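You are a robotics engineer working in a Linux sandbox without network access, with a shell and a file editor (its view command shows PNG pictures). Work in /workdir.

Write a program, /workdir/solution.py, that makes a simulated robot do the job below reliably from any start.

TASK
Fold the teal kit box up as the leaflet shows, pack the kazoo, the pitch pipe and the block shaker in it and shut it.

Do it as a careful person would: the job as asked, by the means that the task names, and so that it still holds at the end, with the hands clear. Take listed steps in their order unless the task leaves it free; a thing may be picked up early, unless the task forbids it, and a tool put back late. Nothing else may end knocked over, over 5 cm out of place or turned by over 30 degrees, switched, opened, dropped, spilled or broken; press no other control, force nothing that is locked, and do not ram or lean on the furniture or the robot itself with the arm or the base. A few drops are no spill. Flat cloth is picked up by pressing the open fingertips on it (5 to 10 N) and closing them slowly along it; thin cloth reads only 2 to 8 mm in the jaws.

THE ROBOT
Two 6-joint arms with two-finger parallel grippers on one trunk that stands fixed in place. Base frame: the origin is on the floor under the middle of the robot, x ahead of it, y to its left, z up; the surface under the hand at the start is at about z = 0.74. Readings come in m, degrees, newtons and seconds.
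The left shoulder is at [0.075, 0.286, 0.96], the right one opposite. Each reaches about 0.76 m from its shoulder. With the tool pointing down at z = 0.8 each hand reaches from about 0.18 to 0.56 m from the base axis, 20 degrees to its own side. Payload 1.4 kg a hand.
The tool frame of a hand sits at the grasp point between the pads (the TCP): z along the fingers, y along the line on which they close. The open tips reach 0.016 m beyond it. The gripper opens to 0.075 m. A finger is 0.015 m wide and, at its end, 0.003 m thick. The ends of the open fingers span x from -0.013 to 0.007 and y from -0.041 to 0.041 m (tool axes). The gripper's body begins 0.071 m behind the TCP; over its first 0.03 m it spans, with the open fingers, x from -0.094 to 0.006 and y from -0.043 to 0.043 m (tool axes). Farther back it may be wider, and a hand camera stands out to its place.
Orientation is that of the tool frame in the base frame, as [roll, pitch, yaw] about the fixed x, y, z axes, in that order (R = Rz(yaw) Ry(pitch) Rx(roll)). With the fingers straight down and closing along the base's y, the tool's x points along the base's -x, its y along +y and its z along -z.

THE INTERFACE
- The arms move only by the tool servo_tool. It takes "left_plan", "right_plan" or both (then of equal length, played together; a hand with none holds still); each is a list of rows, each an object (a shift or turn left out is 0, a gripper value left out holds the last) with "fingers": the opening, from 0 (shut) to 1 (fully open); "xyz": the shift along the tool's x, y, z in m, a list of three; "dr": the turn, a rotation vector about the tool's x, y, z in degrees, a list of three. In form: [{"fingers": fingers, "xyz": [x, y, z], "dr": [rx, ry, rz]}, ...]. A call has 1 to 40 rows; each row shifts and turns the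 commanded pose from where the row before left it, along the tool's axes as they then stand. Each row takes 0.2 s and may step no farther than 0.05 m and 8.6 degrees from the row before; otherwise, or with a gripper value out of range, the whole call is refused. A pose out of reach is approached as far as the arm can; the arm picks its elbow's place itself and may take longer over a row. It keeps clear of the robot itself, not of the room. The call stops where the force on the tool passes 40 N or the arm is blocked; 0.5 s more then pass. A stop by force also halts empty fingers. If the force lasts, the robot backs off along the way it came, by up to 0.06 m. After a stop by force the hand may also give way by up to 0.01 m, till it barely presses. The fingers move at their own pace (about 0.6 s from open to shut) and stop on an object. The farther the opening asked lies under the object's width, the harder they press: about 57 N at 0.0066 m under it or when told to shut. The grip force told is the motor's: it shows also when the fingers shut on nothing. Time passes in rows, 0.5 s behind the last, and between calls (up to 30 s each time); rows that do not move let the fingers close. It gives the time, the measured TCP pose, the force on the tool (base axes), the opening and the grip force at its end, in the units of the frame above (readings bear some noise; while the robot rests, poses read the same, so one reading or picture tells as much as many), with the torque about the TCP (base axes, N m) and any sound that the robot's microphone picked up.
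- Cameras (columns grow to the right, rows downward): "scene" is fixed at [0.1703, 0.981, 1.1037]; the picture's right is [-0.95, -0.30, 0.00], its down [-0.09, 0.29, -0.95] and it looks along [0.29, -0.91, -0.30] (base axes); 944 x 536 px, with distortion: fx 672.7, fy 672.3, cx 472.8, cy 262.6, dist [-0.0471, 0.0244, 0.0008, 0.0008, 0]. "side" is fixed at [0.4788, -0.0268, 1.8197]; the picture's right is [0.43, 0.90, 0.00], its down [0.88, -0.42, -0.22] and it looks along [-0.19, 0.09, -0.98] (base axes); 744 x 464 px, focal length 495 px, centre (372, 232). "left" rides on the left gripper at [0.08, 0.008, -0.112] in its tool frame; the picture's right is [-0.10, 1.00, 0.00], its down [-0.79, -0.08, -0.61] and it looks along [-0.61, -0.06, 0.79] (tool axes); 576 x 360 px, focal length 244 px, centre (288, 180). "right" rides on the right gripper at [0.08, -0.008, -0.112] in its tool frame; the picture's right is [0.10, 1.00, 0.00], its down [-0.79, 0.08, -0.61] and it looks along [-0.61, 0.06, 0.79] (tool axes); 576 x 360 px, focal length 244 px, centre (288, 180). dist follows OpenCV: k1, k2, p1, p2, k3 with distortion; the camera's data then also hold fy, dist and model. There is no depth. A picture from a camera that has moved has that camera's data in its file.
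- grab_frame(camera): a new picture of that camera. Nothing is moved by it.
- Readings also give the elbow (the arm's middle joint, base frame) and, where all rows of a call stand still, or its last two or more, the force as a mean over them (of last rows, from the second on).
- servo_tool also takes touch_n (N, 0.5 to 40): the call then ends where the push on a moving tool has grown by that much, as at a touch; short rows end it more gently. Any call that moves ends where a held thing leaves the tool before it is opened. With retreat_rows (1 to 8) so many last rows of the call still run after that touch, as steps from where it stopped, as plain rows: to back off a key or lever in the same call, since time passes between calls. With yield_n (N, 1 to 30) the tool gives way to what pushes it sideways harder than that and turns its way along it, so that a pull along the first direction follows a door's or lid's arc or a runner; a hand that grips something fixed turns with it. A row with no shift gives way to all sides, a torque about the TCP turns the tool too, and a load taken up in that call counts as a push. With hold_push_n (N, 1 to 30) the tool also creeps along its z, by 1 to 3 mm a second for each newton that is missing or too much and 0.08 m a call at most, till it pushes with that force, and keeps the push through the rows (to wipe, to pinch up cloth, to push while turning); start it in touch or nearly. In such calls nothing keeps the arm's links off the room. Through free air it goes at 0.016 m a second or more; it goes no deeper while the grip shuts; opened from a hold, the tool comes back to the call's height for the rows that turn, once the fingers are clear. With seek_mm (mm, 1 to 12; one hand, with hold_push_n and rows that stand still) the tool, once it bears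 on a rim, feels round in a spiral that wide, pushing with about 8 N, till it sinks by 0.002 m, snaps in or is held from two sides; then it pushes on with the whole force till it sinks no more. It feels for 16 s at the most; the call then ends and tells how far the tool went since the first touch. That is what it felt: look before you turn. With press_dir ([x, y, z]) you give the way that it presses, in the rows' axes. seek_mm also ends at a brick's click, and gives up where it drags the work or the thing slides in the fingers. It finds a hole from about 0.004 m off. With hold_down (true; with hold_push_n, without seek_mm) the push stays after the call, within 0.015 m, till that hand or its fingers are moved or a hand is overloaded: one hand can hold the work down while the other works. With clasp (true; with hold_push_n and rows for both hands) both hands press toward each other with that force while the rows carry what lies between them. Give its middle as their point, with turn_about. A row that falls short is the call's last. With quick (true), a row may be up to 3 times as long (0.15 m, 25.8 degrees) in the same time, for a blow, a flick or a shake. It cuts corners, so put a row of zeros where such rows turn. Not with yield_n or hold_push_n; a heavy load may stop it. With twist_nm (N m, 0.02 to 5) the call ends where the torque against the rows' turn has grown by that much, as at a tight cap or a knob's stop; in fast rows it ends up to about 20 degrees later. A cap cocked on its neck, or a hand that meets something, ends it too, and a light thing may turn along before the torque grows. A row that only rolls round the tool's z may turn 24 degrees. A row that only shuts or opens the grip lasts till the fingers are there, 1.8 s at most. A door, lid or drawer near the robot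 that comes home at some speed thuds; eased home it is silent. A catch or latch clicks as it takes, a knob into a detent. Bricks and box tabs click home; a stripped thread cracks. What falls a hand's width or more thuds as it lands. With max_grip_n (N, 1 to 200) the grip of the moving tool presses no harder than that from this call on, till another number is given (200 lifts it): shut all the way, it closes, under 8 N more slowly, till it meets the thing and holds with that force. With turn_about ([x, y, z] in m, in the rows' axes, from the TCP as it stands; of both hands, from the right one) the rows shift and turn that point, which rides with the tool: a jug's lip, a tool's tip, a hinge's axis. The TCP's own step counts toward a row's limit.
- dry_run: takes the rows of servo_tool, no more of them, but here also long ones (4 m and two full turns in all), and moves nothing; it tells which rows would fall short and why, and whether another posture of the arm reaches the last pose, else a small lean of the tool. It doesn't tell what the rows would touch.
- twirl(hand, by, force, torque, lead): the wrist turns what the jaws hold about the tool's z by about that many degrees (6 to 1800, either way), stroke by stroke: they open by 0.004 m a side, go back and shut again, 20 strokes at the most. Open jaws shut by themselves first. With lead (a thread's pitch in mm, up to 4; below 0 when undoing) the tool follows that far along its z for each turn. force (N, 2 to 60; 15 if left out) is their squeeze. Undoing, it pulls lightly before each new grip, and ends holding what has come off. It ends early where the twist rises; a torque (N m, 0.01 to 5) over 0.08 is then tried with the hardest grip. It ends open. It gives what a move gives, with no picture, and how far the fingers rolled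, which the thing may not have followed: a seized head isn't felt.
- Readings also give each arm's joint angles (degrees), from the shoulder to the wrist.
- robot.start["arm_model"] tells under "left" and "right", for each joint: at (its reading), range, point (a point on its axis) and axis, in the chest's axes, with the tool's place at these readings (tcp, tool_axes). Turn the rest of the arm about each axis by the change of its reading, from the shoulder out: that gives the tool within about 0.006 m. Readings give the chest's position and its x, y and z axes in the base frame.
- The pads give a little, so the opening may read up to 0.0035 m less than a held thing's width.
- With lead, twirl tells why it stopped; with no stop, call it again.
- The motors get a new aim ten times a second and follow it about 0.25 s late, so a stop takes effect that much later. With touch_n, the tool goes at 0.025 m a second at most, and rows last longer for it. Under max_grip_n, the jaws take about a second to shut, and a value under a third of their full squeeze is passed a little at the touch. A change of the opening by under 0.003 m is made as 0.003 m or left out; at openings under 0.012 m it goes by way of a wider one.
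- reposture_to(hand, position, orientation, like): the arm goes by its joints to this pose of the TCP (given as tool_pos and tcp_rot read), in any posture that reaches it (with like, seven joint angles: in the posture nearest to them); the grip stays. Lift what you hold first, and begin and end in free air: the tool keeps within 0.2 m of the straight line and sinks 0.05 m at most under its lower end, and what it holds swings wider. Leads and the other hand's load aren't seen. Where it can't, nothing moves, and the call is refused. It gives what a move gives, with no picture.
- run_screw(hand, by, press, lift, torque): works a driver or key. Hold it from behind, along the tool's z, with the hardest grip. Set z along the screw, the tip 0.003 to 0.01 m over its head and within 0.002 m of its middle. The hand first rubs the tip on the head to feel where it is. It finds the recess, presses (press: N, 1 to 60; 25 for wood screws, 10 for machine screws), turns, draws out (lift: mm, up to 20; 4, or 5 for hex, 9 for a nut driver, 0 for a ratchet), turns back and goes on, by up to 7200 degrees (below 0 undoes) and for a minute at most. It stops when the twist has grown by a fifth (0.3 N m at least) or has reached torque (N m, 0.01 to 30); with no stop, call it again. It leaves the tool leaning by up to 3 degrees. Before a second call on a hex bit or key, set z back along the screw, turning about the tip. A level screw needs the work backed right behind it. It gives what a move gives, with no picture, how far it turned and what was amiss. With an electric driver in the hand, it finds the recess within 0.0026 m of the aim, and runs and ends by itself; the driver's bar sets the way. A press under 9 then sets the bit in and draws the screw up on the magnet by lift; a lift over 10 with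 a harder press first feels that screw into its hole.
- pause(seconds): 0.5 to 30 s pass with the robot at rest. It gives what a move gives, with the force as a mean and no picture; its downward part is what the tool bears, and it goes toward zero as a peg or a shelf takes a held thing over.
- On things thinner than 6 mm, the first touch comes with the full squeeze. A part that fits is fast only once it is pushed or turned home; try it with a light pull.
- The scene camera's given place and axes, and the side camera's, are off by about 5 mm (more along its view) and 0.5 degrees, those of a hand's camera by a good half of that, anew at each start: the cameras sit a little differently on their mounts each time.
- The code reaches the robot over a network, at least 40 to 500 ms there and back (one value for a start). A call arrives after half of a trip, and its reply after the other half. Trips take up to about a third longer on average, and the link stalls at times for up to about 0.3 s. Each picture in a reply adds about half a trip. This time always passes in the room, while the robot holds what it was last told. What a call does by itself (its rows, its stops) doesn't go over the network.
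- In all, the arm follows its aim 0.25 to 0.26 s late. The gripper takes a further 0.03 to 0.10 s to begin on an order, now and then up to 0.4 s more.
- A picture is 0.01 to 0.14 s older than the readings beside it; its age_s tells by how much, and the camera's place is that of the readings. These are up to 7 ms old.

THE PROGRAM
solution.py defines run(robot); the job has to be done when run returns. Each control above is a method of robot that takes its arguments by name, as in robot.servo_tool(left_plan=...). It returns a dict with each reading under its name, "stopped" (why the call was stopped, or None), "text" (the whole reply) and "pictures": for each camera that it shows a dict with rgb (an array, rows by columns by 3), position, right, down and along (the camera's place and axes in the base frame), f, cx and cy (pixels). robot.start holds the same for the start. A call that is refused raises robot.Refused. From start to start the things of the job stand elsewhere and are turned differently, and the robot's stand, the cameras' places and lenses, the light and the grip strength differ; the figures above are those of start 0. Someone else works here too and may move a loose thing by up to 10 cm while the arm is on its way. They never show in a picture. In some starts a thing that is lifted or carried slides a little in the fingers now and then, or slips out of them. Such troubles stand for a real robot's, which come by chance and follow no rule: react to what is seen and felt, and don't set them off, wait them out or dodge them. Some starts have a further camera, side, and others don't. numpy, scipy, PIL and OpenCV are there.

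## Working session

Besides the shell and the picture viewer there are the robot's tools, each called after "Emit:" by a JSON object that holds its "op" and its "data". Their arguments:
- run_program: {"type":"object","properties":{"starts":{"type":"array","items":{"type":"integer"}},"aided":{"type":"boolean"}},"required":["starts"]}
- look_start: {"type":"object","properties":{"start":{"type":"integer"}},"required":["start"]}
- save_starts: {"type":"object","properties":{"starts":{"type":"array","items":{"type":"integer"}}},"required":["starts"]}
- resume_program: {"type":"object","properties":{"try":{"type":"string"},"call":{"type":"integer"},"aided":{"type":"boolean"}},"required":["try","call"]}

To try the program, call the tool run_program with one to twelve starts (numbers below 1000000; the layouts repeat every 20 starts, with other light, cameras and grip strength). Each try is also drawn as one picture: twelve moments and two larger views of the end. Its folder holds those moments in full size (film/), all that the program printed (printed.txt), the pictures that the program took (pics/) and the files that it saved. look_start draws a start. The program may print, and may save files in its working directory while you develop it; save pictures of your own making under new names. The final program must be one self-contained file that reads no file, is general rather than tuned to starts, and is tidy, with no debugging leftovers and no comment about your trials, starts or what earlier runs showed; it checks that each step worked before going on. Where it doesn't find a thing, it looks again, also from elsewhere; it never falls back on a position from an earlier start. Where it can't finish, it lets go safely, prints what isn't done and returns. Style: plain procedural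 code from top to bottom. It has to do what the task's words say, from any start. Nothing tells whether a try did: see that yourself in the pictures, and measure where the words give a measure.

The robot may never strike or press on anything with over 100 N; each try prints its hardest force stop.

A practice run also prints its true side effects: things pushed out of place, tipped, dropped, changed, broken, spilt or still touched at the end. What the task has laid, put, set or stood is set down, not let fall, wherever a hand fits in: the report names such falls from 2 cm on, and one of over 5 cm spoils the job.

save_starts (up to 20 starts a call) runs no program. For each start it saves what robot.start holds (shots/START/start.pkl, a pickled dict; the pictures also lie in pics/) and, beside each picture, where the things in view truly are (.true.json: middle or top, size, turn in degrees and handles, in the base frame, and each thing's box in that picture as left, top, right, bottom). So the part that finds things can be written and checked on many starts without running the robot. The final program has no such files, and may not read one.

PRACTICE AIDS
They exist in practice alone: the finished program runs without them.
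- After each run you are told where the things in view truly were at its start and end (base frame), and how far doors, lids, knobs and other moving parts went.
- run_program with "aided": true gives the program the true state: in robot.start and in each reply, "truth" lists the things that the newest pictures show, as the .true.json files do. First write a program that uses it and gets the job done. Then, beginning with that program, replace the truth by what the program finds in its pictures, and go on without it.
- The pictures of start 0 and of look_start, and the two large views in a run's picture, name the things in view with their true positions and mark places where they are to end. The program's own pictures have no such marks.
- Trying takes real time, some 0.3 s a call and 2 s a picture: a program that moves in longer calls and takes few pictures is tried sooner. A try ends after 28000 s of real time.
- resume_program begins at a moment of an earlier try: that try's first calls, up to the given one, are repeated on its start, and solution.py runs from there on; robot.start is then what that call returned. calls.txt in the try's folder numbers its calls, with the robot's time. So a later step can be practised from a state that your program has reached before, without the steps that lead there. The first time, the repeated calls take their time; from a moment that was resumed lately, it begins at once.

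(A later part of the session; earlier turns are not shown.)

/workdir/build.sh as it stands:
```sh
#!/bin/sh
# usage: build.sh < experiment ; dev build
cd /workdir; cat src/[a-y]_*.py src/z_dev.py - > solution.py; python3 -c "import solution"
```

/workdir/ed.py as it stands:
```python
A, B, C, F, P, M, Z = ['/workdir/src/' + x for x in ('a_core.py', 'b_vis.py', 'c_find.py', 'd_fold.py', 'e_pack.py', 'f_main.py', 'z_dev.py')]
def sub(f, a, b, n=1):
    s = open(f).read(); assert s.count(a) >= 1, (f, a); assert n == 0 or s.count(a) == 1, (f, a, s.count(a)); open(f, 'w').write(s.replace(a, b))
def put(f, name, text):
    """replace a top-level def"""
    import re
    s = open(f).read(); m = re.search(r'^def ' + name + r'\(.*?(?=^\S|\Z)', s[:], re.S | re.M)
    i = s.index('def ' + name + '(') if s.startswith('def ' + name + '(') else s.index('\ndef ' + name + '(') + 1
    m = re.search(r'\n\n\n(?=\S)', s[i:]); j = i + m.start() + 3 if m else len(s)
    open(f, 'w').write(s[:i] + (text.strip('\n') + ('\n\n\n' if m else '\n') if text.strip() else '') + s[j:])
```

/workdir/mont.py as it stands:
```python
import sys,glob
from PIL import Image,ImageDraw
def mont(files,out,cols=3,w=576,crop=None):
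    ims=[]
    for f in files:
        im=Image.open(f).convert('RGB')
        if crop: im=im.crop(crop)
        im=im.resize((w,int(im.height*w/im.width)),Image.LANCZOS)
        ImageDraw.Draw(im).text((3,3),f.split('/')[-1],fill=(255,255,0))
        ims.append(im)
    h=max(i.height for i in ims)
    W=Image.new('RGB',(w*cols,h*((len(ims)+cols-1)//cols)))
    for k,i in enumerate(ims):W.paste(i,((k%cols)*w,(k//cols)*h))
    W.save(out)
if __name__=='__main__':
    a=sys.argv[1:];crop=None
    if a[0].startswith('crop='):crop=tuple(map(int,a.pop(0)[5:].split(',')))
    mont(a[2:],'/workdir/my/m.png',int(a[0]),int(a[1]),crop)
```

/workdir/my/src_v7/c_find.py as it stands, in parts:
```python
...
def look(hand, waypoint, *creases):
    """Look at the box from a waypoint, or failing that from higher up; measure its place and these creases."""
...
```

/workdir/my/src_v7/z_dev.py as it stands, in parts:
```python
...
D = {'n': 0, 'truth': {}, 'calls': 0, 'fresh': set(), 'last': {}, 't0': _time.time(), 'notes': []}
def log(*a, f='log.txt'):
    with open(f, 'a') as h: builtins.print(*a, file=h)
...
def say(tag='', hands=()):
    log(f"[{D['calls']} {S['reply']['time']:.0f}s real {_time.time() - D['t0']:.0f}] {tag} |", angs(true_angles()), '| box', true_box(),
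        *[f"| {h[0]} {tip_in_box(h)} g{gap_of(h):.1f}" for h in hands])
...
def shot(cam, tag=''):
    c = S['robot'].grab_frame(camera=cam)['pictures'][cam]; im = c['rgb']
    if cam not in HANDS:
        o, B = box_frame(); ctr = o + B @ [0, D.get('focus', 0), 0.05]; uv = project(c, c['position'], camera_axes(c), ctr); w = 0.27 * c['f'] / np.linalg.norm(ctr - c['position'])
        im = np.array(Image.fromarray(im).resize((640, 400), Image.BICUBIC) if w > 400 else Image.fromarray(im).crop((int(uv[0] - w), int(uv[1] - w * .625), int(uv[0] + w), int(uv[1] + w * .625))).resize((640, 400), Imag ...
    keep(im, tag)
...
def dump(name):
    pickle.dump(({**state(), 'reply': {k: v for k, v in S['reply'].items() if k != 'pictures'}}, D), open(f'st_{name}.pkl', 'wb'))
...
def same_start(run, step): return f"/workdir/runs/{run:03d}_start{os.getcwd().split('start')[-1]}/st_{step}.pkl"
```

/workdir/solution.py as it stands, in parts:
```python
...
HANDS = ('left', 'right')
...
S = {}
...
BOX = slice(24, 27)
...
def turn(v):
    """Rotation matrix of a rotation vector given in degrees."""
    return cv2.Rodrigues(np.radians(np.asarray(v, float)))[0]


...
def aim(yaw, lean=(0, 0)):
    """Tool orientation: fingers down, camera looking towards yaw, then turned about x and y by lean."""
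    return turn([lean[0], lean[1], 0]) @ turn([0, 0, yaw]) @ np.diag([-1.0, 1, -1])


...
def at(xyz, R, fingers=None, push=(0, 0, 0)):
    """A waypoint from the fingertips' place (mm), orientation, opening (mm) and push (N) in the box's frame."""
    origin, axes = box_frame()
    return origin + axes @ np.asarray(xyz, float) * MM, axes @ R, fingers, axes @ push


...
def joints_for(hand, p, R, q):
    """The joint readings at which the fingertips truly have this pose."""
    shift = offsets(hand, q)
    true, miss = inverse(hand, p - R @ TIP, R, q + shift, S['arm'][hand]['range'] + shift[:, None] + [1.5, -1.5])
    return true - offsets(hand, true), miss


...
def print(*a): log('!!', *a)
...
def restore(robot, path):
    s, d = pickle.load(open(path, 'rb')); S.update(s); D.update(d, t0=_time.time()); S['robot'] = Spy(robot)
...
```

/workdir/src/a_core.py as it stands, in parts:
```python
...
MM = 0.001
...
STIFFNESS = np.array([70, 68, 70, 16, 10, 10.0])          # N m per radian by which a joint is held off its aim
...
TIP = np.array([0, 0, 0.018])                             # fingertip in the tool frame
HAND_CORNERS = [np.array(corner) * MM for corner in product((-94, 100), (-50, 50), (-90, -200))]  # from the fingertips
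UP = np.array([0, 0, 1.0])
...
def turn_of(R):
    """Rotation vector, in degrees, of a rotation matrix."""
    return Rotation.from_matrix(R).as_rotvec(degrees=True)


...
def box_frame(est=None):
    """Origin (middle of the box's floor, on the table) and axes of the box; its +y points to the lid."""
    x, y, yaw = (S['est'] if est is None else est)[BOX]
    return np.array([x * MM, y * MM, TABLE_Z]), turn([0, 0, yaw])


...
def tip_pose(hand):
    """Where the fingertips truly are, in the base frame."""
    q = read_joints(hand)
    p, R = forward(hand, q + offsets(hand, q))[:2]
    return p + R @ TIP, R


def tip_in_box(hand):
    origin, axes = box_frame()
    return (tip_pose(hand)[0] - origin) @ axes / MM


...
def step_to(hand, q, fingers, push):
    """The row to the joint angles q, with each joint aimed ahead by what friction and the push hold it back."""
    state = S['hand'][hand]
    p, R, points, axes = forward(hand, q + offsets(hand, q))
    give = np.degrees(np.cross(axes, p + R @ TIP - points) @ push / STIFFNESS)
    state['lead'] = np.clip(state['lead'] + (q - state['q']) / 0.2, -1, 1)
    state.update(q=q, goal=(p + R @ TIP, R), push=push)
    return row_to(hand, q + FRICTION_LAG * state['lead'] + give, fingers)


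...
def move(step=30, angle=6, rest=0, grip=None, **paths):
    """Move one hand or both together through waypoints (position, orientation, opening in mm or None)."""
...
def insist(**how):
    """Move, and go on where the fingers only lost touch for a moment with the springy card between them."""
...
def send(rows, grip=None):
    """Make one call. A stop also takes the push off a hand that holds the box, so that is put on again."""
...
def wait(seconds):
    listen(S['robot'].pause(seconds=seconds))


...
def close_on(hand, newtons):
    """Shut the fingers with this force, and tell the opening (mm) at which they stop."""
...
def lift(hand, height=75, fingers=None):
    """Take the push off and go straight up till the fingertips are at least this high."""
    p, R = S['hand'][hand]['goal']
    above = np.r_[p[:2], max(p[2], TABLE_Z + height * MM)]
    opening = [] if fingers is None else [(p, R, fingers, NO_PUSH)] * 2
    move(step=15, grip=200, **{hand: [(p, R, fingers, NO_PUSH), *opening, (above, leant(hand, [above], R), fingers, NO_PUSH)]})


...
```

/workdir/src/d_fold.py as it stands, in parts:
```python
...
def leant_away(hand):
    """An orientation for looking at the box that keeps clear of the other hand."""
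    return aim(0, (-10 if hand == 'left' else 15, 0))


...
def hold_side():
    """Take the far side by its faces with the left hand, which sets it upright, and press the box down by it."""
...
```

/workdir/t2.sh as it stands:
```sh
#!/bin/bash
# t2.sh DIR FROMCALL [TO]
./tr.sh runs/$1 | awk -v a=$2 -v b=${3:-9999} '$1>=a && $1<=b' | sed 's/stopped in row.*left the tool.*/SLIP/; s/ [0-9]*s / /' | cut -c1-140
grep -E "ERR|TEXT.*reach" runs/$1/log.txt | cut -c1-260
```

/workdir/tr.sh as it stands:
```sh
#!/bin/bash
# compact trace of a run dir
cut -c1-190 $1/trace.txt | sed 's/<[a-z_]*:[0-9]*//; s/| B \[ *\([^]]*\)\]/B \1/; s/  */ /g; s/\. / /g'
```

```bash
cd /workdir && cat exp071.py; cat runs/071_start13/log.txt | cut -c1-200 | head -70; cat exp069.py | tail -22; ls runs/080_start13/v runs/080_start13/film
```

```text
def pair_ok(wl, wr):
    import copy
    saved = copy.deepcopy(S['hand']); plans = {}
    try:
        for h, (p, R, f, push) in (('left', wl), ('right', wr)):
            q0 = S['hand'][h]['q']; q, miss = joints_for(h, p, R, q0)
            if miss > 0.002: return 'x' + h[0]
            plans[h + '_plan'] = [step_to(h, q0 + (q - q0) * i / 9, f, push * i / 9) for i in range(1, 10)]
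        t = S['robot'].r.dry_run(**plans)['text']
        if not re.search(r'short: row [\d, ]*9', t): return 'ok'
        return ('arm' if 'other arm' in t else 'body' if 'body' in t else 'lim') + re.findall(r'short by ([\d.]+) m', t)[-1]
    finally:
        S['hand'] = saved
def exp(robot):
    begin(robot); park('left'); park('right')
    log(S['arm']['left']['range'])
    for box in ((340, 100, 0), (400, 135, -14)):
        S['est'][BOX] = box; log('box', box)
        for pitch in (0, -12, -24):
            hold = at((-55, -83, 12), aim(0, (0, pitch)), 9)
            for yaw in (90, 70, 0, -45, -90):
                log('L pitch', pitch, 'yaw', yaw, [(lean, push, pair_ok(at((62, -80, 49), aim(yaw, (lean, 0)), 0, (0, 0, -push)), hold)) for lean in (-15, -32) for push in (0, 20)])
        for xl in (20, 55):
            for yaw in (0, -30):
                stop = lambda push: at((xl, -70, 9), aim(yaw, (-48, 0)), 14, (0, 0, -push))
                log('B xl', xl, 'yaw', yaw, 'hold', [pair_ok(stop(push), at((-45, -83, 12), aim(0), 9)) for push in (0, 12)],
                    [(yr, pitch, [pair_ok(stop(12), at((-55, -81, 49), aim(yr, (0, pitch)), 0, (0, 0, -push))) for push in (0, 20)]) for yr, pitch in ((90, 0), (90, -20), (45, 0), (-45, 0))])
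[[-148.  173.]
 [ -88.  118.]
 [   2.  175.]
 [ -88.   88.]
 [   2.  178.]
 [-118.  118.]]
box (340, 100, 0)
L pitch 0 yaw 90 [(-15, 0, 'xl'), (-15, 20, 'xl'), (-32, 0, 'arm0.057'), (-32, 20, 'ok')]
L pitch 0 yaw 70 [(-15, 0, 'arm0.057'), (-15, 20, 'arm0.023'), (-32, 0, 'arm0.053'), (-32, 20, 'ok')]
L pitch 0 yaw 0 [(-15, 0, 'ok'), (-15, 20, 'arm0.042'), (-32, 0, 'arm0.009'), (-32, 20, 'arm0.008')]
L pitch 0 yaw -45 [(-15, 0, 'ok'), (-15, 20, 'arm0.057'), (-32, 0, 'arm0.05'), (-32, 20, 'arm0.023')]
L pitch 0 yaw -90 [(-15, 0, 'ok'), (-15, 20, 'arm0.011'), (-32, 0, 'arm0.011'), (-32, 20, 'ok')]
L pitch -12 yaw 90 [(-15, 0, 'xl'), (-15, 20, 'xl'), (-32, 0, 'arm0.025'), (-32, 20, 'ok')]
L pitch -12 yaw 70 [(-15, 0, 'arm0.021'), (-15, 20, 'arm0.004'), (-32, 0, 'arm0.008'), (-32, 20, 'ok')]
L pitch -12 yaw 0 [(-15, 0, 'arm0.044'), (-15, 20, 'ok'), (-32, 0, 'ok'), (-32, 20, 'ok')]
L pitch -12 yaw -45 [(-15, 0, 'ok'), (-15, 20, 'arm0.042'), (-32, 0, 'ok'), (-32, 20, 'ok')]
L pitch -12 yaw -90 [(-15, 0, 'arm0.013'), (-15, 20, 'arm0.009'), (-32, 0, 'arm0.036'), (-32, 20, 'arm0.038')]
L pitch -24 yaw 90 [(-15, 0, 'xl'), (-15, 20, 'xl'), (-32, 0, 'arm0.023'), (-32, 20, 'body0.038')]
L pitch -24 yaw 70 [(-15, 0, 'body0.038'), (-15, 20, 'body0.038'), (-32, 0, 'arm0.021'), (-32, 20, 'body0.038')]
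L pitch -24 yaw 0 [(-15, 0, 'arm0.053'), (-15, 20, 'body0.038'), (-32, 0, 'body0.038'), (-32, 20, 'body0.038')]
L pitch -24 yaw -45 [(-15, 0, 'body0.038'), (-15, 20, 'body0.038'), (-32, 0, 'body0.038'), (-32, 20, 'body0.038')]
L pitch -24 yaw -90 [(-15, 0, 'body0.038'), (-15, 20, 'arm0.038'), (-32, 0, 'body0.038'), (-32, 20, 'arm0.038')]
B xl 20 yaw 0 hold ['ok', 'ok'] [(90, 0, ['arm0.003', 'ok']), (90, -20, ['ok', 'ok']), (45, 0, ['arm0.007', 'ok']), (-45, 0, ['ok', 'ok'])]
B xl 20 yaw -30 hold ['ok', 'ok'] [(90, 0, ['arm0.033', 'arm0.019']), (90, -20, ['ok', 'ok']), (45, 0, ['arm0.019', 'arm0.021']), (-45, 0, ['ok', 'ok'])]
B xl 55 yaw 0 hold ['ok', 'ok'] [(90, 0, ['ok', 'ok']), (90, -20, ['ok', 'ok']), (45, 0, ['ok', 'ok']), (-45, 0, ['ok', 'ok'])]
B xl 55 yaw -30 hold ['ok', 'ok'] [(90, 0, ['ok', 'ok']), (90, -20, ['ok', 'ok']), (45, 0, ['ok', 'arm0.008']), (-45, 0, ['ok', 'ok'])]
box (400, 135, -14)
L pitch 0 yaw 90 [(-15, 0, 'arm0.012'), (-15, 20, 'arm0.048'), (-32, 0, 'arm0.077'), (-32, 20, 'arm0.003')]
L pitch 0 yaw 70 [(-15, 0, 'arm0.077'), (-15, 20, 'arm0.042'), (-32, 0, 'arm0.059'), (-32, 20, 'ok')]
L pitch 0 yaw 0 [(-15, 0, 'arm0.048'), (-15, 20, 'arm0.067'), (-32, 0, 'arm0.015'), (-32, 20, 'arm0.016')]
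L pitch 0 yaw -45 [(-15, 0, 'arm0.021'), (-15, 20, 'arm0.012'), (-32, 0, 'arm0.012'), (-32, 20, 'arm0.044')]
L pitch 0 yaw -90 [(-15, 0, 'arm0.037'), (-15, 20, 'ok'), (-32, 0, 'arm0.018'), (-32, 20, 'arm0.074')]
L pitch -12 yaw 90 [(-15, 0, 'ok'), (-15, 20, 'arm0.027'), (-32, 0, 'ok'), (-32, 20, 'ok')]
L pitch -12 yaw 70 [(-15, 0, 'arm0.018'), (-15, 20, 'arm0.019'), (-32, 0, 'arm0.069'), (-32, 20, 'ok')]
L pitch -12 yaw 0 [(-15, 0, 'arm0.058'), (-15, 20, 'arm0.025'), (-32, 0, 'arm0.003'), (-32, 20, 'ok')]
L pitch -12 yaw -45 [(-15, 0, 'arm0.055'), (-15, 20, 'arm0.005'), (-32, 0, 'ok'), (-32, 20, 'arm0.021')]
L pitch -12 yaw -90 [(-15, 0, 'ok'), (-15, 20, 'ok'), (-32, 0, 'ok'), (-32, 20, 'arm0.053')]
L pitch -24 yaw 90 [(-15, 0, 'ok'), (-15, 20, 'ok'), (-32, 0, 'ok'), (-32, 20, 'ok')]
L pitch -24 yaw 70 [(-15, 0, 'ok'), (-15, 20, 'ok'), (-32, 0, 'arm0.025'), (-32, 20, 'ok')]
L pitch -24 yaw 0 [(-15, 0, 'arm0.065'), (-15, 20, 'ok'), (-32, 0, 'ok'), (-32, 20, 'ok')]
L pitch -24 yaw -45 [(-15, 0, 'ok'), (-15, 20, 'ok'), (-32, 0, 'ok'), (-32, 20, 'ok')]
L pitch -24 yaw -90 [(-15, 0, 'ok'), (-15, 20, 'arm0.025'), (-32, 0, 'ok'), (-32, 20, 'ok')]
B xl 20 yaw 0 hold ['ok', 'ok'] [(90, 0, ['arm0.028', 'ok']), (90, -20, ['ok', 'ok']), (45, 0, ['arm0.023', 'arm0.011']), (-45, 0, ['ok', 'ok'])]
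B xl 20 yaw -30 hold ['ok', 'arm0.009'] [(90, 0, ['arm0.029', 'arm0.031']), (90, -20, ['ok', 'ok']), (45, 0, ['arm0.029', 'arm0.029']), (-45, 0, ['ok', 'ok'])]
B xl 55 yaw 0 hold ['ok', 'ok'] [(90, 0, ['arm0.028', 'ok']), (90, -20, ['arm0.007', 'ok']), (45, 0, ['arm0.009', 'ok']), (-45, 0, ['ok', 'ok'])]
B xl 55 yaw -30 hold ['ok', 'ok'] [(90, 0, ['arm0.029', 'ok']), (90, -20, ['arm0.02', 'ok']), (45, 0, ['arm0.027', 'ok']), (-45, 0, ['ok', 'ok'])]
            try:
                return move(step=2, angle=2, rest=1, right=w, **how)
            except Slipped:
                pass
    move(step=12, grip=200, right=[by_inner(-145, 112, 15), by_inner(-140, 72, 15)])
    move(step=5, angle=3, rest=1, right=[by_inner(-115, 73, 18), by_inner(-90, 81, 25), by_inner(-70, 77, 32, 54),
                                         by_inner(-58, 66, 38, 56, 2), by_inner(-54, 53, 40, 54, 4), by_inner(-53, 47, 40, 52, 6)])
    for wedge in ((34, 42, 6), (24, 32, 4), (12, 21, 2), (2, 14, 1)):
        firm(by_outer(*wedge), grip=25)
    close_on('right', 20); say('closed', HANDS)
    y, z = tip_in_box('right')[1:]
    for lean in (-2, -6, -10):
        g = 9 - 33 * np.sin(np.radians(lean))
        firm(by_inner(y + 4.5, z, lean, g, 0, None)); say(f'lean {lean}', ['right'])
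    for push in (6, 12, 17):
        if S['clicks'] < 2:
            firm(by_inner(y + 4.5, z, lean, g, push, None)); say(f'push {push}', ['right'])
    wait(4); shot('scene', 'held')
    firm(*[by_inner(y + 4.5, z, lean, gap, 0) for gap in (g, g + 5, g + 10)], grip=200); say('outer off', ['right'])
    firm(by_inner(y + 8, z, lean, g + 14, 0)); say('inner off', ['right'])
    firm(by_inner(y + 14, z, lean, g + 20, 0)); say('inner off', ['right'])
    lift('right', 100); say('up', HANDS)
runs/080_start13/film:
00_736s.png
01_736s.png
02_736s.png
03_778s.png
04_778s.png
05_822s.png
06_822s.png
07_867s.png
08_867s.png
09_907s.png
10_907s.png
11_912s.png

runs/080_start13/v:
302_held.png
```

View /workdir/runs/080_start13/v/302_held.png

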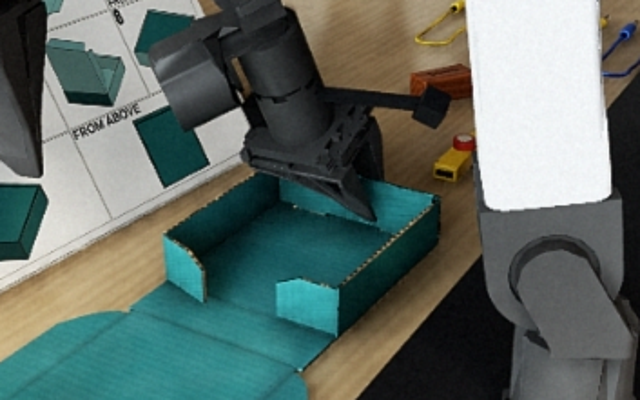

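```bash
cd /workdir && cat > /tmp/r1.py <<'E'
import sys; sys.path.insert(0,'/workdir')
from solution import *
class Rb: start={}; Refused=Exception
restore(Rb(), '/workdir/runs/058_start13/st_4.pkl')
S['est'][:24]=0
for box in ((365,100,0),(365,40,0),(340,40,0),(340,0,0),(340,40,-10)):
  S['est'][BOX]=box
  for hand in HANDS:
    for yaw,x,sg in ((0,-55,1),(180,55,-1)):
      out=[]
      for th in (10,15,20,25,30,35,40):
        R=turn([0,sg*th,0])@aim(yaw)
        p,R,*_=at((x,-83,8),R)
        best=min(((joints_for(hand,p,R,np.array([a,30,90,40,90,r6]))) for a in (-30,30) for r6 in (-100,0,100)),key=lambda t:t[1])
        out.append(f'{th}:{best[1]*1000:.0f}({best[0][3]:.0f},{best[0][5]:.0f})')
      print(box,hand,yaw,*out)
E
python3 /tmp/r1.py; cat log.txt; rm -f log.txt
```

```text
!! (365, 100, 0) left 0 10:0(53,41) 15:0(59,39) 20:0(65,37) 25:0(72,35) 30:0(80,33) 35:8(87,31) 40:56(87,28)
!! (365, 100, 0) left 180 10:36(29,-116) 15:34(22,-116) 20:33(16,-116) 25:32(9,-116) 30:31(2,-116) 35:31(-6,-116) 40:32(-13,-116)
!! (365, 100, 0) right 0 10:0(57,44) 15:0(63,42) 20:0(70,40) 25:0(78,38) 30:2(87,36) 35:36(87,34) 40:62(87,32)
!! (365, 100, 0) right 180 10:30(34,-116) 15:28(27,-116) 20:27(21,-116) 25:26(14,-116) 30:25(7,-116) 35:25(1,-116) 40:26(-6,-116)
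!! (365, 40, 0) left 0 10:0(61,46) 15:0(67,44) 20:0(75,42) 25:0(84,40) 30:17(87,38) 35:45(87,36) 40:56(87,34)
!! (365, 40, 0) left 180 10:26(38,-116) 15:24(31,-116) 20:22(25,-116) 25:22(18,-116) 30:21(12,-116) 35:21(6,-116) 40:22(-1,-116)
!! (365, 40, 0) right 0 10:0(50,38) 15:0(56,36) 20:0(62,34) 25:0(69,32) 30:0(76,30) 35:0(84,28) 40:30(87,26)
!! (365, 40, 0) right 180 10:41(26,-116) 15:39(19,-116) 20:38(12,-116) 25:37(5,-116) 30:36(-3,-116) 35:37(-11,-116) 40:37(-18,-116)
!! (340, 40, 0) left 0 10:0(56,48) 15:0(62,46) 20:0(69,44) 25:0(76,42) 30:0(84,40) 35:45(87,38) 40:46(87,35)
!! (340, 40, 0) left 180 10:21(35,-116) 15:19(29,-116) 20:17(23,-116) 25:16(18,-116) 30:15(12,-116) 35:15(6,-116) 40:16(-0,-116)
!! (340, 40, 0) right 0 10:0(46,40) 15:0(52,38) 20:0(58,36) 25:0(64,34) 30:0(70,32) 35:0(77,30) 40:0(84,28)
!! (340, 40, 0) right 180 10:36(24,-116) 15:34(17,-116) 20:32(10,-116) 25:31(4,-116) 30:30(-4,-116) 35:30(-11,-116) 40:31(-18,-116)
!! (340, 0, 0) left 0 10:0(63,51) 15:0(70,50) 20:0(78,48) 25:23(87,45) 30:12(87,44) 35:37(87,41) 40:19(87,42)
!! (340, 0, 0) left 180 10:15(42,-116) 15:13(36,-116) 20:12(30,-116) 25:10(25,-116) 30:10(19,-116) 35:10(14,-116) 40:10(8,-116)
!! (340, 0, 0) right 0 10:0(43,35) 15:0(49,34) 20:0(55,32) 25:0(61,30) 30:0(67,28) 35:0(73,26) 40:0(80,24)
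!! (340, 0, 0) right 180 10:45(20,-116) 15:43(13,-116) 20:41(5,-116) 25:40(-3,-116) 30:39(-10,-116) 35:39(-19,-116) 40:40(-27,-116)
!! (340, 40, -10) left 0 10:0(56,40) 15:0(63,38) 20:0(70,36) 25:0(77,34) 30:0(87,32) 35:46(87,30) 40:66(87,29)
!! (340, 40, -10) left 180 10:37(32,-116) 15:36(25,-116) 20:34(18,-116) 25:34(11,-116) 30:33(3,-116) 35:34(-4,-116) 40:35(-11,-116)
!! (340, 40, -10) right 0 10:0(43,51) 15:0(47,49) 20:0(52,47) 25:0(57,44) 30:0(62,42) 35:0(68,39) 40:0(74,36)
!! (340, 40, -10) right 180 10:13(25,-116) 15:10(20,-116) 20:8(15,-116) 25:6(10,-116) 30:4(5,-116) 35:2(-1,-116) 40:2(-6,-116)
```

```bash
cd /workdir && grep resume runs/080_start13/log.txt
python3 - <<'E'
exec(open('/workdir/ed.py').read())
sub(A, "give = np.degrees(np.cross(axes, p + R @ TIP - points) @ push / STIFFNESS)", "give = np.degrees(np.cross(axes, p + R @ S.get(hand + ' bears at', TIP) - points) @ push / STIFFNESS)")
sub(A, "HAND_CORNERS =", "RAIL = np.array([-0.089, 0, -0.083])                      # edge of the rail on which the fingers slide\nHAND_CORNERS =")
E
cat > exp082.py <<'E'
def exp(robot):
    restore(robot, same_start(80, 'slid'))
    hold_side()
    look('right', at((-15, -160, 100), leant_away('right')))
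    X = -55
    def by_inner(y, z, lean, gap=50, push=0):
        R = aim(0, (lean, 0))
        return at(np.array([X, y, z]) - R[:, 1] * gap / 2, R, gap, (0, 0, -push))
    def by_outer(lean, gap, push=0, z=15):
        R = aim(0, (lean, 0))
        return at(np.array([X, -88, z]) + R[:, 1] * gap / 2, R, gap, (0, 0, -push))
    move(step=12, grip=200, right=[by_inner(-145, 112, 15), by_inner(-140, 72, 15)])
    move(step=5, angle=3, rest=1, right=[by_inner(-115, 73, 18), by_inner(-90, 81, 25), by_inner(-70, 77, 32, 54),
                                         by_inner(-58, 66, 38, 56, 2), by_inner(-54, 53, 40, 54, 4), by_inner(-53, 47, 40, 52, 6)])
    for wedge in ((34, 42, 6), (24, 32, 6), (12, 21, 4), (0, 15, 0)):
        insist(step=2, angle=2, rest=1, grip=25, right=[by_outer(*wedge)])
    say('wedged', HANDS); dump('wedged'); log('resume wedged', D['calls'])
    def railed(z, push=0, tilt=34):
        return at((X, -81, z), aim(0, (0, tilt)), None, (0, 0, -push))
    insist(step=2, angle=3, rest=1, right=[railed(22)]); say('tilted', HANDS); shot('scene', 'tilted')
    S['right bears at'] = RAIL
    for z, push in ((18, 0), (15, 1), (13, 3), (12, 6), (12, 12), (12, 18)):
        insist(step=2, rest=1, right=[railed(z, push)]); say(f'z{z} p{push}', ['right'])
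    shot('scene', 'pressed')
    close_on('right', 20); say('closed', ['right'])
    for grip in (10, 5, 2):
        send({'right': [{'fingers': 0}] + [{}] * 4}, grip); say(f'grip {grip}', ['right'])
    wait(3); say('waited', ['right'])
    insist(step=2, rest=1, right=[railed(12, 0)])
    lift('right', 100, 30); say('up', HANDS)
E
./build.sh < exp082.py
```

```text
resume slid 266
resume clamped 293
```

Emit:
{"op": "resume_program", "data": {"try": "080_start13", "call": 266, "aided": true}}

```text
start 13: the program ran to its end; ended at 909 s after 40 calls; force stops 0; side effects: wb box right side is still touched; picture: runs/082_start13/film.png
truly, at the start (base frame, m): teal kit box middle [0.365, 0.103, 0.741], turned -3.0 degrees; kazoo middle [0.323, -0.196, 0.753], turned 91.0 degrees; teal kit box inside top [0.365, 0.104, 0.743], turned -3.0 degrees; pitch pipe middle [0.555, -0.205, 0.749], turned 166.0 degrees; block shaker middle [0.412, -0.341, 0.755], turned -123.0 degrees; teal kit box left side middle [0.261, 0.108, 0.741], turned to 0.0 degrees (shut 90.0, open 0.0); teal kit box front wall middle [0.359, -0.007, 0.741], turned to -0.0 degrees (shut 90.0, open 0.0); teal kit box left front ear middle [0.255, -0.003, 0.741], turned to -0.0 degrees (shut 90.0, open 0.0); teal kit box wall top middle [0.357, -0.032, 0.741], turned to -0.0 degrees (shut 90.0, open 0.0); teal kit box inner wall middle [0.356, -0.058, 0.741], turned to 0.0 degrees (shut 90.0, open 0.0); teal kit box back wall middle [0.371, 0.212, 0.741], turned to -0.0 degrees (shut 90.0, open 0.0); teal kit box right side middle [0.469, 0.097, 0.741], turned to 0.0 degrees (shut 90.0, open 0.0); teal kit box left back ear middle [0.267, 0.217, 0.741], turned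 to 0.0 degrees (shut 90.0, open 0.0); teal kit box right front ear middle [0.462, -0.015, 0.741], turned to -0.0 degrees (shut 90.0, open 0.0); teal kit box right back ear middle [0.475, 0.205, 0.741], turned to 0.0 degrees (shut 90.0, open 0.0); leaflet middle [0.61, 0.089, 0.873], turned -91.0 degrees
truly, at the end (base frame, m): teal kit box middle [0.363, 0.049, 0.741], turned -1.0 degrees; kazoo middle [0.323, -0.196, 0.753], turned 91.0 degrees; teal kit box inside top [0.363, 0.051, 0.743], turned -1.0 degrees; pitch pipe middle [0.555, -0.205, 0.749], turned 166.0 degrees; block shaker middle [0.412, -0.341, 0.755], turned -123.0 degrees; teal kit box right back ear middle [0.422, 0.139, 0.764], turned to 73.2 degrees (shut 90.0, open 0.0); teal kit box right side middle [0.445, 0.048, 0.764], turned to 90.0 degrees (shut 90.0, open 0.0); teal kit box inner wall middle [0.362, -0.042, 0.789], turned to 65.1 degrees (shut 90.0, open 0.0); teal kit box left front ear middle [0.306, -0.036, 0.767], turned to 83.2 degrees (shut 90.0, open 0.0); teal kit box wall top middle [0.361, -0.064, 0.781], turned to 48.6 degrees (shut 90.0, open 0.0); teal kit box back wall middle [0.366, 0.159, 0.742], turned to 0.0 degrees (shut 90.0, open 0.0); teal kit box front wall middle [0.361, -0.051, 0.76], turned to 52.8 degrees (shut 90.0, open 0.0); teal kit box left side middle [0.28, 0.051, 0.764], turned to 84.3 degrees (shut 90.0, open 0.0); teal kit box right front ear middle [0.415, -0.036, 0.764], turned to 87.4 degrees (shut 90.0, open 0.0); teal kit box left back ear middle [0.307, 0.135, 0.766], turned to 86.9 degrees (shut 90.0, open 0.0); teal kit box right lid wing middle [0.462, 0.264, 0.742], turned to 0.3 degrees (shut 90.0, open 0.0)
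truly, parts that move: teal kit box left side turns from 90 (shut) to 0 (open) degrees: 0 at the start, 0 to 88.9 on the way, 84.3 at the end; teal kit box front wall turns from 90 (shut) to 0 (open) degrees: -0 at the start, -0 to 90.5 on the way, 52.8 at the end; teal kit box left front ear turns from 90 (shut) to 0 (open) degrees: -0 at the start, -0 to 99.5 on the way, 83.2 at the end; teal kit box wall top turns from 90 (shut) to 0 (open) degrees: -0 at the start, -0 to 86.4 on the way, 48.6 at the end; teal kit box inner wall turns from 90 (shut) to 0 (open) degrees: 0 at the start, 0 to 122.9 on the way, 65.1 at the end; teal kit box back wall turns from 90 (shut) to 0 (open) degrees: -0 at the start, -0.1 to 1 on the way, 0 at the end; teal kit box right side turns from 90 (shut) to 0 (open) degrees: 0 at the start, 0 to 92 on the way, 90 at the end; teal kit box left back ear turns from 90 (shut) to 0 (open) degrees: 0 at the start, 0 to 87 on the way, 86.9 at the end
```

```bash
cd /workdir && ./t2.sh 082_start13 276; python3 mont.py 2 640 runs/082_start13/v/*.png
```

```text
276 | B 361 50 -2 | r[ -55.4 -163.7 65.6] g49.6/0 F[ 1 -0 2.] 
277 | nS79 FW89 nFE100 WT17 IW78 fFE90 B 361 50 -2 | r[-56.1 -69.6 31.7] g51.2/2 F[0 0 6.] 
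278 insist:254 | nS82 FW90 nFE92 WT22 IW93 B 361 50 -2 | r[-56.5 -67.6 27.7] g40.6/1 F[-0 -1 1.] SLIP
279 insist:254 | B 361 50 -2 | l[83.7 40.9 10.6] g2.2/32 F[-2 1 14.] 
280 insist:254 | FW89 nFE89 IW100 B 361 50 -2 | r[-55.7 -72.1 23.6] g41.0/2 F[-0 1 3.] 
281 insist:254 | nS84 FW90 nFE91 WT25 IW107 B 361 50 -2 | r[-56.7 -70.4 24.6] g31.4/4 F[ 1 -1 1.] SLIP
282 insist:254 | IW108 B 361 50 -2 | l[83.9 41.3 10.9] g2.2/32 F[ 1 -0 13.] 
283 insist:254 | IW112 B 361 50 -2 | r[-56.1 -72.3 19.5] g31.0/2 F[-2 -1 7.] 
284 insist:254 | nS87 nFE90 WT38 IW120 B 361 50 -2 | r[-56.3 -75 14.2] g21.1/2 F[ 0 -1 1.] SLIP
285 insist:254 | B 361 50 -2 | l[83.9 41.1 10.8] g2.2/33 F[-0 -0 10.] 
286 insist:254 | WT37 IW122 B 361 50 -2 | r[-54.8 -76.5 13.2] g21.1/2 F[3 3 0.] 
287 insist:254 | WT45 IW123 B 361 50 -2 | r[-56.6 -78 13.5] g15.0/4 F[-0 -0 1.] SLIP
288 insist:254 | B 361 50 -2 | l[84 41.4 10.6] g2.2/32 F[ 1 1 12.] 
289 insist:254 | B 361 50 -2 | r[-57.1 -79 13.3] g14.7/3 F[-1 -3 2.] 
290 insist:254 | WT43 IW121 BW1 fS92 B 363 49 -1 | r[-56.4 -83.2 36 ] g14.7/2 F[-6 -3 6.] 
292 insist:254 | IW120 B 363 49 -1 | r[-56.3 -83.6 36.6] g14.7/2 F[-6 -3 7.] 
293 insist:254 | B 363 49 -1 | r[-55.9 -83.4 36.1] g14.7/3 F[-2 1 10.] 
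294 insist:254 | IW119 B 363 49 -1 | r[-56.2 -83.1 36.1] g14.7/3 F[-6 -3 11.] 
295 insist:254 | B 363 49 -1 | r[-55.8 -82.8 34.9] g14.7/3 F[-4 -1 16.] 
296 insist:254 | WT44 IW116 B 363 49 -1 | r[-55.9 -82.7 33.9] g15.0/4 F[-3 -0 22.] 
297 insist:254 | nS88 WT69 IW92 fS91 B 363 49 -1 | r[-58.5 -84 31.1] g15.4/8 F[-3 1 27.] 
299 close_on:304 | FW88 WT86 IW78 BW0 fS90 B 363 49 -1 | r[-59.7 -85.9 29.6] g13.4/16 F[ 1 3 26.] 
300 close_on:304 | B 363 49 -1 | r[-59.7 -85.9 29.6] g13.4/16 F[ 1 2 27.] 
301 | B 363 49 -1 | r[-59.7 -85.7 29.7] g13.4/11 F[ 1 2 26.] 
302 | B 363 49 -1 | r[-59.7 -85.7 29.7] g13.8/6 F[ 1 3 25.] 
303 | IW77 B 363 49 -1 | r[-59.8 -85.5 29.7] g14.1/6 F[ 2 2 25.] 
304 | WT86 B 363 49 -1 
305 insist:254 | B 363 49 -1 | r[-58.1 -84.5 34.3] g14.1/6 F[-1 0 10.] 
306 lift:358 | nS84 FW53 nFE83 WT49 IW65 fFE87 B 363 49 -1 | r[-55.4 -82.1 98.8] g30.1/0 F[ 4 3 -1.] 
```

View /workdir/my/m.png

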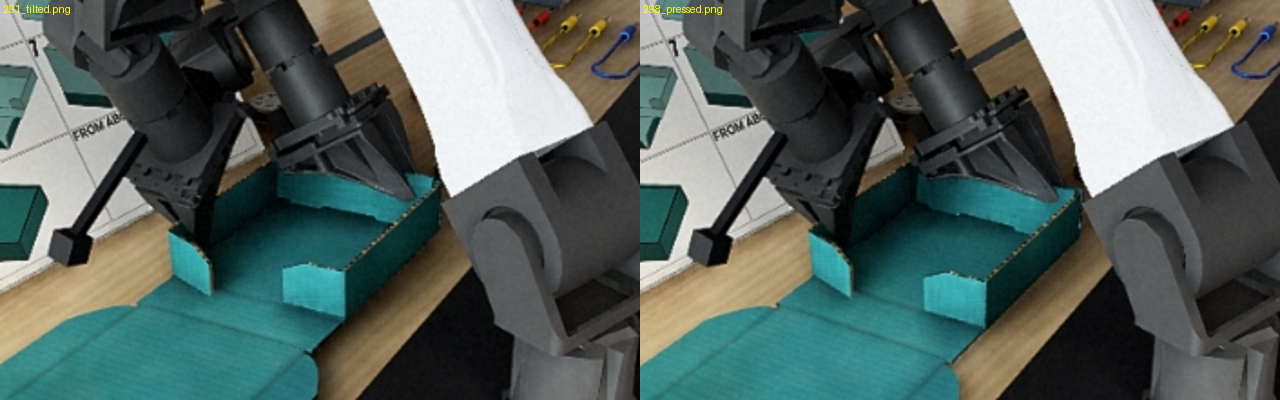

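```bash
cd /workdir && python3 - <<'E'
s=open('exp082.py').read()
i=s.index("    def railed")
s=s[:i]+'''    def railed(z, push=0, tilt=21):
        return at((X, -82, z), aim(0, (0, tilt)), None, (0, 0, -push))
    insist(step=2, angle=3, rest=1, right=[railed(17)]); say('tilted', HANDS)
    S['right bears at'] = RAIL
    for z, push in ((12, 1), (9, 3), (9, 6)):
        insist(step=2, rest=1, right=[railed(z, push)]); say(f'z{z} p{push}', ['right'])
    close_on('right', 20); say('closed', ['right'])
    send({'right': [{'fingers': 0}] + [{}] * 4}, 6)
    for push in (10, 14, 18, 22):
        insist(step=2, rest=1, right=[railed(9, push)]); say(f'p{push}', ['right'])
        if S['clicks'] >= 2: break
    shot('scene', 'pressed')
    wait(3); say('waited', ['right'])
    insist(step=2, rest=1, right=[railed(12, 0)])
    lift('right', 100, 30); say('up', HANDS)
'''
open('exp083.py','w').write(s)
E
./build.sh < exp083.py
```

```text
(no output)
```

Emit:
{"op": "resume_program", "data": {"try": "080_start13", "call": 266, "aided": true}}

```text
start 13: the program ran to its end; ended at 908 s after 40 calls; force stops 0; side effects: wb box right side is still touched; picture: runs/083_start13/film.png
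truly, at the start (base frame, m): teal kit box middle [0.365, 0.103, 0.741], turned -3.0 degrees; kazoo middle [0.323, -0.196, 0.753], turned 91.0 degrees; teal kit box inside top [0.365, 0.104, 0.743], turned -3.0 degrees; pitch pipe middle [0.555, -0.205, 0.749], turned 166.0 degrees; block shaker middle [0.412, -0.341, 0.755], turned -123.0 degrees; teal kit box left side middle [0.261, 0.108, 0.741], turned to 0.0 degrees (shut 90.0, open 0.0); teal kit box front wall middle [0.359, -0.007, 0.741], turned to -0.0 degrees (shut 90.0, open 0.0); teal kit box left front ear middle [0.255, -0.003, 0.741], turned to -0.0 degrees (shut 90.0, open 0.0); teal kit box wall top middle [0.357, -0.032, 0.741], turned to -0.0 degrees (shut 90.0, open 0.0); teal kit box inner wall middle [0.356, -0.058, 0.741], turned to 0.0 degrees (shut 90.0, open 0.0); teal kit box back wall middle [0.371, 0.212, 0.741], turned to -0.0 degrees (shut 90.0, open 0.0); teal kit box right side middle [0.469, 0.097, 0.741], turned to 0.0 degrees (shut 90.0, open 0.0); teal kit box left back ear middle [0.267, 0.217, 0.741], turned to 0.0 degrees (shut 90.0, open 0.0); teal kit box right front ear middle [0.462, -0.015, 0.741], turned to -0.0 degrees (shut 90.0, open 0.0); teal kit box right back ear middle [0.475, 0.205, 0.741], turned to 0.0 degrees (shut 90.0, open 0.0); leaflet middle [0.61, 0.089, 0.873], turned -91.0 degrees
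truly, at the end (base frame, m): teal kit box middle [0.361, 0.048, 0.741], turned -1.0 degrees; kazoo middle [0.323, -0.196, 0.753], turned 91.0 degrees; teal kit box inside top [0.361, 0.05, 0.743], turned -1.0 degrees; pitch pipe middle [0.555, -0.205, 0.749], turned 166.0 degrees; block shaker middle [0.412, -0.341, 0.755], turned -123.0 degrees; teal kit box right back ear middle [0.421, 0.137, 0.764], turned to 73.2 degrees (shut 90.0, open 0.0); teal kit box right side middle [0.443, 0.046, 0.764], turned to 90.3 degrees (shut 90.0, open 0.0); teal kit box inner wall middle [0.359, -0.046, 0.793], turned to 68.6 degrees (shut 90.0, open 0.0); teal kit box left front ear middle [0.302, -0.037, 0.769], turned to 83.3 degrees (shut 90.0, open 0.0); teal kit box wall top middle [0.358, -0.066, 0.781], turned to 34.3 degrees (shut 90.0, open 0.0); teal kit box back wall middle [0.364, 0.157, 0.742], turned to 0.0 degrees (shut 90.0, open 0.0); teal kit box front wall middle [0.359, -0.052, 0.759], turned to 52.3 degrees (shut 90.0, open 0.0); teal kit box left side middle [0.276, 0.05, 0.764], turned to 80.2 degrees (shut 90.0, open 0.0); teal kit box right front ear middle [0.412, -0.037, 0.764], turned to 87.6 degrees (shut 90.0, open 0.0); teal kit box left back ear middle [0.303, 0.134, 0.768], turned to 86.9 degrees (shut 90.0, open 0.0); teal kit box right lid wing middle [0.461, 0.262, 0.742], turned to 0.3 degrees (shut 90.0, open 0.0)
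truly, parts that move: teal kit box left side turns from 90 (shut) to 0 (open) degrees: 0 at the start, 0 to 87.9 on the way, 80.2 at the end; teal kit box front wall turns from 90 (shut) to 0 (open) degrees: -0 at the start, -0 to 90.7 on the way, 52.3 at the end; teal kit box left front ear turns from 90 (shut) to 0 (open) degrees: -0 at the start, -0 to 100.1 on the way, 83.3 at the end; teal kit box wall top turns from 90 (shut) to 0 (open) degrees: -0 at the start, -0 to 60.6 on the way, 34.3 at the end; teal kit box inner wall turns from 90 (shut) to 0 (open) degrees: 0 at the start, 0 to 124.2 on the way, 68.6 at the end; teal kit box back wall turns from 90 (shut) to 0 (open) degrees: -0 at the start, -0.1 to -0 on the way, 0 at the end; teal kit box right side turns from 90 (shut) to 0 (open) degrees: 0 at the start, 0 to 90.3 on the way, 90.3 at the end; teal kit box left back ear turns from 90 (shut) to 0 (open) degrees: 0 at the start, 0 to 87 on the way, 86.9 at the end
```

```bash
cd /workdir && ./t2.sh 083_start13 289
```

```text
289 insist:254 | WT46 B 361 49 -2 | r[-57 -78.3 15.7] g14.1/3 F[-1 -2 3.] 
290 insist:254 | B 361 49 -2 | r[-57.7 -81.1 17 ] g14.1/4 F[-6 -3 1.] 
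291 insist:254 | B 361 49 -2 | r[-57.7 -80.9 16.7] g14.1/3 F[-2 -1 4.] 
292 insist:254 | WT47 B 361 49 -2 | r[-58.5 -80.8 14.8] g14.1/2 F[-1 -1 5.] 
293 insist:254 | WT48 B 361 49 -2 | r[-59.6 -80.7 11.9] g14.1/3 F[0 1 8.] 
294 close_on:304 | WT52 IW124 B 361 49 -2 | r[-59.4 -82.3 11.5] g9.9/24 F[0 1 9.] 
295 close_on:304 | WT57 IW122 B 361 49 -2 | r[-59.5 -82.7 11 ] g9.0/19 F[1 1 6.] 
296 close_on:304 | WT58 IW121 B 361 49 -2 | r[-59.6 -83 10.8] g8.6/18 F[1 1 7.] 
297 | nS88 B 361 49 -2 | r[-59.6 -83 10.8] g8.6/18 F[0 2 7.] 
298 insist:254 | WT59 IW120 B 361 49 -2 | r[-59.9 -83.1 10.1] g8.6/19 F[ 0 0 11.] 
299 insist:254 | B 361 49 -2 | r[-60.4 -83.4 9.4] g8.6/19 F[-2 -1 16.] 
300 insist:254 | WT60 B 361 49 -2 | r[-61.1 -84 8.4] g8.6/18 F[ 2 1 20.] 
301 insist:254 | IW119 B 361 49 -2 | r[-62 -84.5 7.3] g8.6/19 F[ 1 1 24.] 
303 | WT60 B 361 49 -2 
304 insist:254 | B 361 49 -2 | r[-58.9 -83.1 12.7] g9.0/18 F[-1 1 -1.] 
306 lift:358 | nS80 FW52 nFE83 WT34 IW69 fFE88 B 361 48 -1 | r[-54.9 -83 96.5] g29.8/0 F[-1 0 -2.] 
```

```bash
cd /workdir && python3 - <<'E'
s=open('exp082.py').read()
i=s.index("    def railed")
s=s[:i]+'''    def railed(z, push=0, tilt=22):
        return at((X, -82, z), aim(0, (0, tilt)), None, (0, 0, -push))
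    def tell(t):
        R = box_frame()[1].T @ tip_pose('right')[1]
        say(f"{t} turn {turn_of(R @ aim(0).T)} rail {tip_in_box('right') + R @ (RAIL - TIP) / MM}", ['right'])
    insist(step=2, angle=3, rest=1, right=[railed(18)]); tell('tilted')
    S['right bears at'] = RAIL
    for z, push in ((14, 1), (14, 4), (14, 8)):
        insist(step=2, rest=1, right=[railed(z, push)]); tell(f'z{z} p{push}')
    for push in (14, 19, 23):
        insist(step=2, rest=1, right=[railed(14, push)]); tell(f'p{push}')
        close_on('right', 20); tell('closed')
        if S['clicks'] >= 2: break
        try: send({'right': [{'fingers': 12.5 / 75}] + [{}] * 3})
        except Slipped: tell('slip')
        tell('opened')
    shot('scene', 'pressed')
    wait(3); tell('waited')
    insist(step=2, rest=1, right=[railed(14, 0)])
    lift('right', 100, 30); say('up', HANDS)
'''
open('exp083.py','w').write(s)
E
./build.sh < exp083.py
```

```text
(no output)
```

Emit:
{"op": "resume_program", "data": {"try": "080_start13", "call": 266, "aided": true}}

```text
start 13: the program ran to its end; ended at 920 s after 47 calls; force stops 0; side effects: wb box right side is still touched; picture: runs/084_start13/film.png
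truly, at the start (base frame, m): teal kit box middle [0.365, 0.103, 0.741], turned -3.0 degrees; kazoo middle [0.323, -0.196, 0.753], turned 91.0 degrees; teal kit box inside top [0.365, 0.104, 0.743], turned -3.0 degrees; pitch pipe middle [0.555, -0.205, 0.749], turned 166.0 degrees; block shaker middle [0.412, -0.341, 0.755], turned -123.0 degrees; teal kit box left side middle [0.261, 0.108, 0.741], turned to 0.0 degrees (shut 90.0, open 0.0); teal kit box front wall middle [0.359, -0.007, 0.741], turned to -0.0 degrees (shut 90.0, open 0.0); teal kit box left front ear middle [0.255, -0.003, 0.741], turned to -0.0 degrees (shut 90.0, open 0.0); teal kit box wall top middle [0.357, -0.032, 0.741], turned to -0.0 degrees (shut 90.0, open 0.0); teal kit box inner wall middle [0.356, -0.058, 0.741], turned to 0.0 degrees (shut 90.0, open 0.0); teal kit box back wall middle [0.371, 0.212, 0.741], turned to -0.0 degrees (shut 90.0, open 0.0); teal kit box right side middle [0.469, 0.097, 0.741], turned to 0.0 degrees (shut 90.0, open 0.0); teal kit box left back ear middle [0.267, 0.217, 0.741], turned to 0.0 degrees (shut 90.0, open 0.0); teal kit box right front ear middle [0.462, -0.015, 0.741], turned to -0.0 degrees (shut 90.0, open 0.0); teal kit box right back ear middle [0.475, 0.205, 0.741], turned to 0.0 degrees (shut 90.0, open 0.0); leaflet middle [0.61, 0.089, 0.873], turned -91.0 degrees
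truly, at the end (base frame, m): teal kit box middle [0.361, 0.05, 0.741], turned -2.0 degrees; kazoo middle [0.323, -0.196, 0.753], turned 91.0 degrees; teal kit box inside top [0.361, 0.051, 0.743], turned -2.0 degrees; pitch pipe middle [0.555, -0.205, 0.749], turned 166.0 degrees; block shaker middle [0.412, -0.341, 0.755], turned -123.0 degrees; teal kit box right back ear middle [0.421, 0.138, 0.764], turned to 73.2 degrees (shut 90.0, open 0.0); teal kit box right side middle [0.442, 0.047, 0.764], turned to 90.2 degrees (shut 90.0, open 0.0); teal kit box wall top middle [0.359, -0.034, 0.787], turned to 79.6 degrees (shut 90.0, open 0.0); teal kit box left front ear middle [0.305, -0.032, 0.765], turned to 89.6 degrees (shut 90.0, open 0.0); teal kit box inner wall middle [0.359, -0.03, 0.766], turned to 99.3 degrees (shut 90.0, open 0.0); teal kit box front wall middle [0.359, -0.037, 0.764], turned to 89.5 degrees (shut 90.0, open 0.0); teal kit box back wall middle [0.364, 0.159, 0.741], turned to 0.0 degrees (shut 90.0, open 0.0); teal kit box left side middle [0.279, 0.052, 0.764], turned to 88.7 degrees (shut 90.0, open 0.0); teal kit box right front ear middle [0.412, -0.035, 0.764], turned to 89.6 degrees (shut 90.0, open 0.0); teal kit box left back ear middle [0.307, 0.136, 0.764], turned to 86.9 degrees (shut 90.0, open 0.0); teal kit box right lid wing middle [0.462, 0.263, 0.742], turned to 0.0 degrees (shut 90.0, open 0.0)
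truly, parts that move: teal kit box left side turns from 90 (shut) to 0 (open) degrees: 0 at the start, 0 to 88.7 on the way, 88.7 at the end; teal kit box front wall turns from 90 (shut) to 0 (open) degrees: -0 at the start, -0 to 90.7 on the way, 89.5 at the end; teal kit box left front ear turns from 90 (shut) to 0 (open) degrees: -0 at the start, -0 to 99.6 on the way, 89.6 at the end; teal kit box wall top turns from 90 (shut) to 0 (open) degrees: -0 at the start, -0 to 81.2 on the way, 79.6 at the end; teal kit box inner wall turns from 90 (shut) to 0 (open) degrees: 0 at the start, 0 to 123.5 on the way, 99.3 at the end; teal kit box back wall turns from 90 (shut) to 0 (open) degrees: -0 at the start, -0 to -0 on the way, 0 at the end; teal kit box right side turns from 90 (shut) to 0 (open) degrees: 0 at the start, 0 to 90.3 on the way, 90.2 at the end; teal kit box left back ear turns from 90 (shut) to 0 (open) degrees: 0 at the start, 0 to 87 on the way, 86.9 at the end
```

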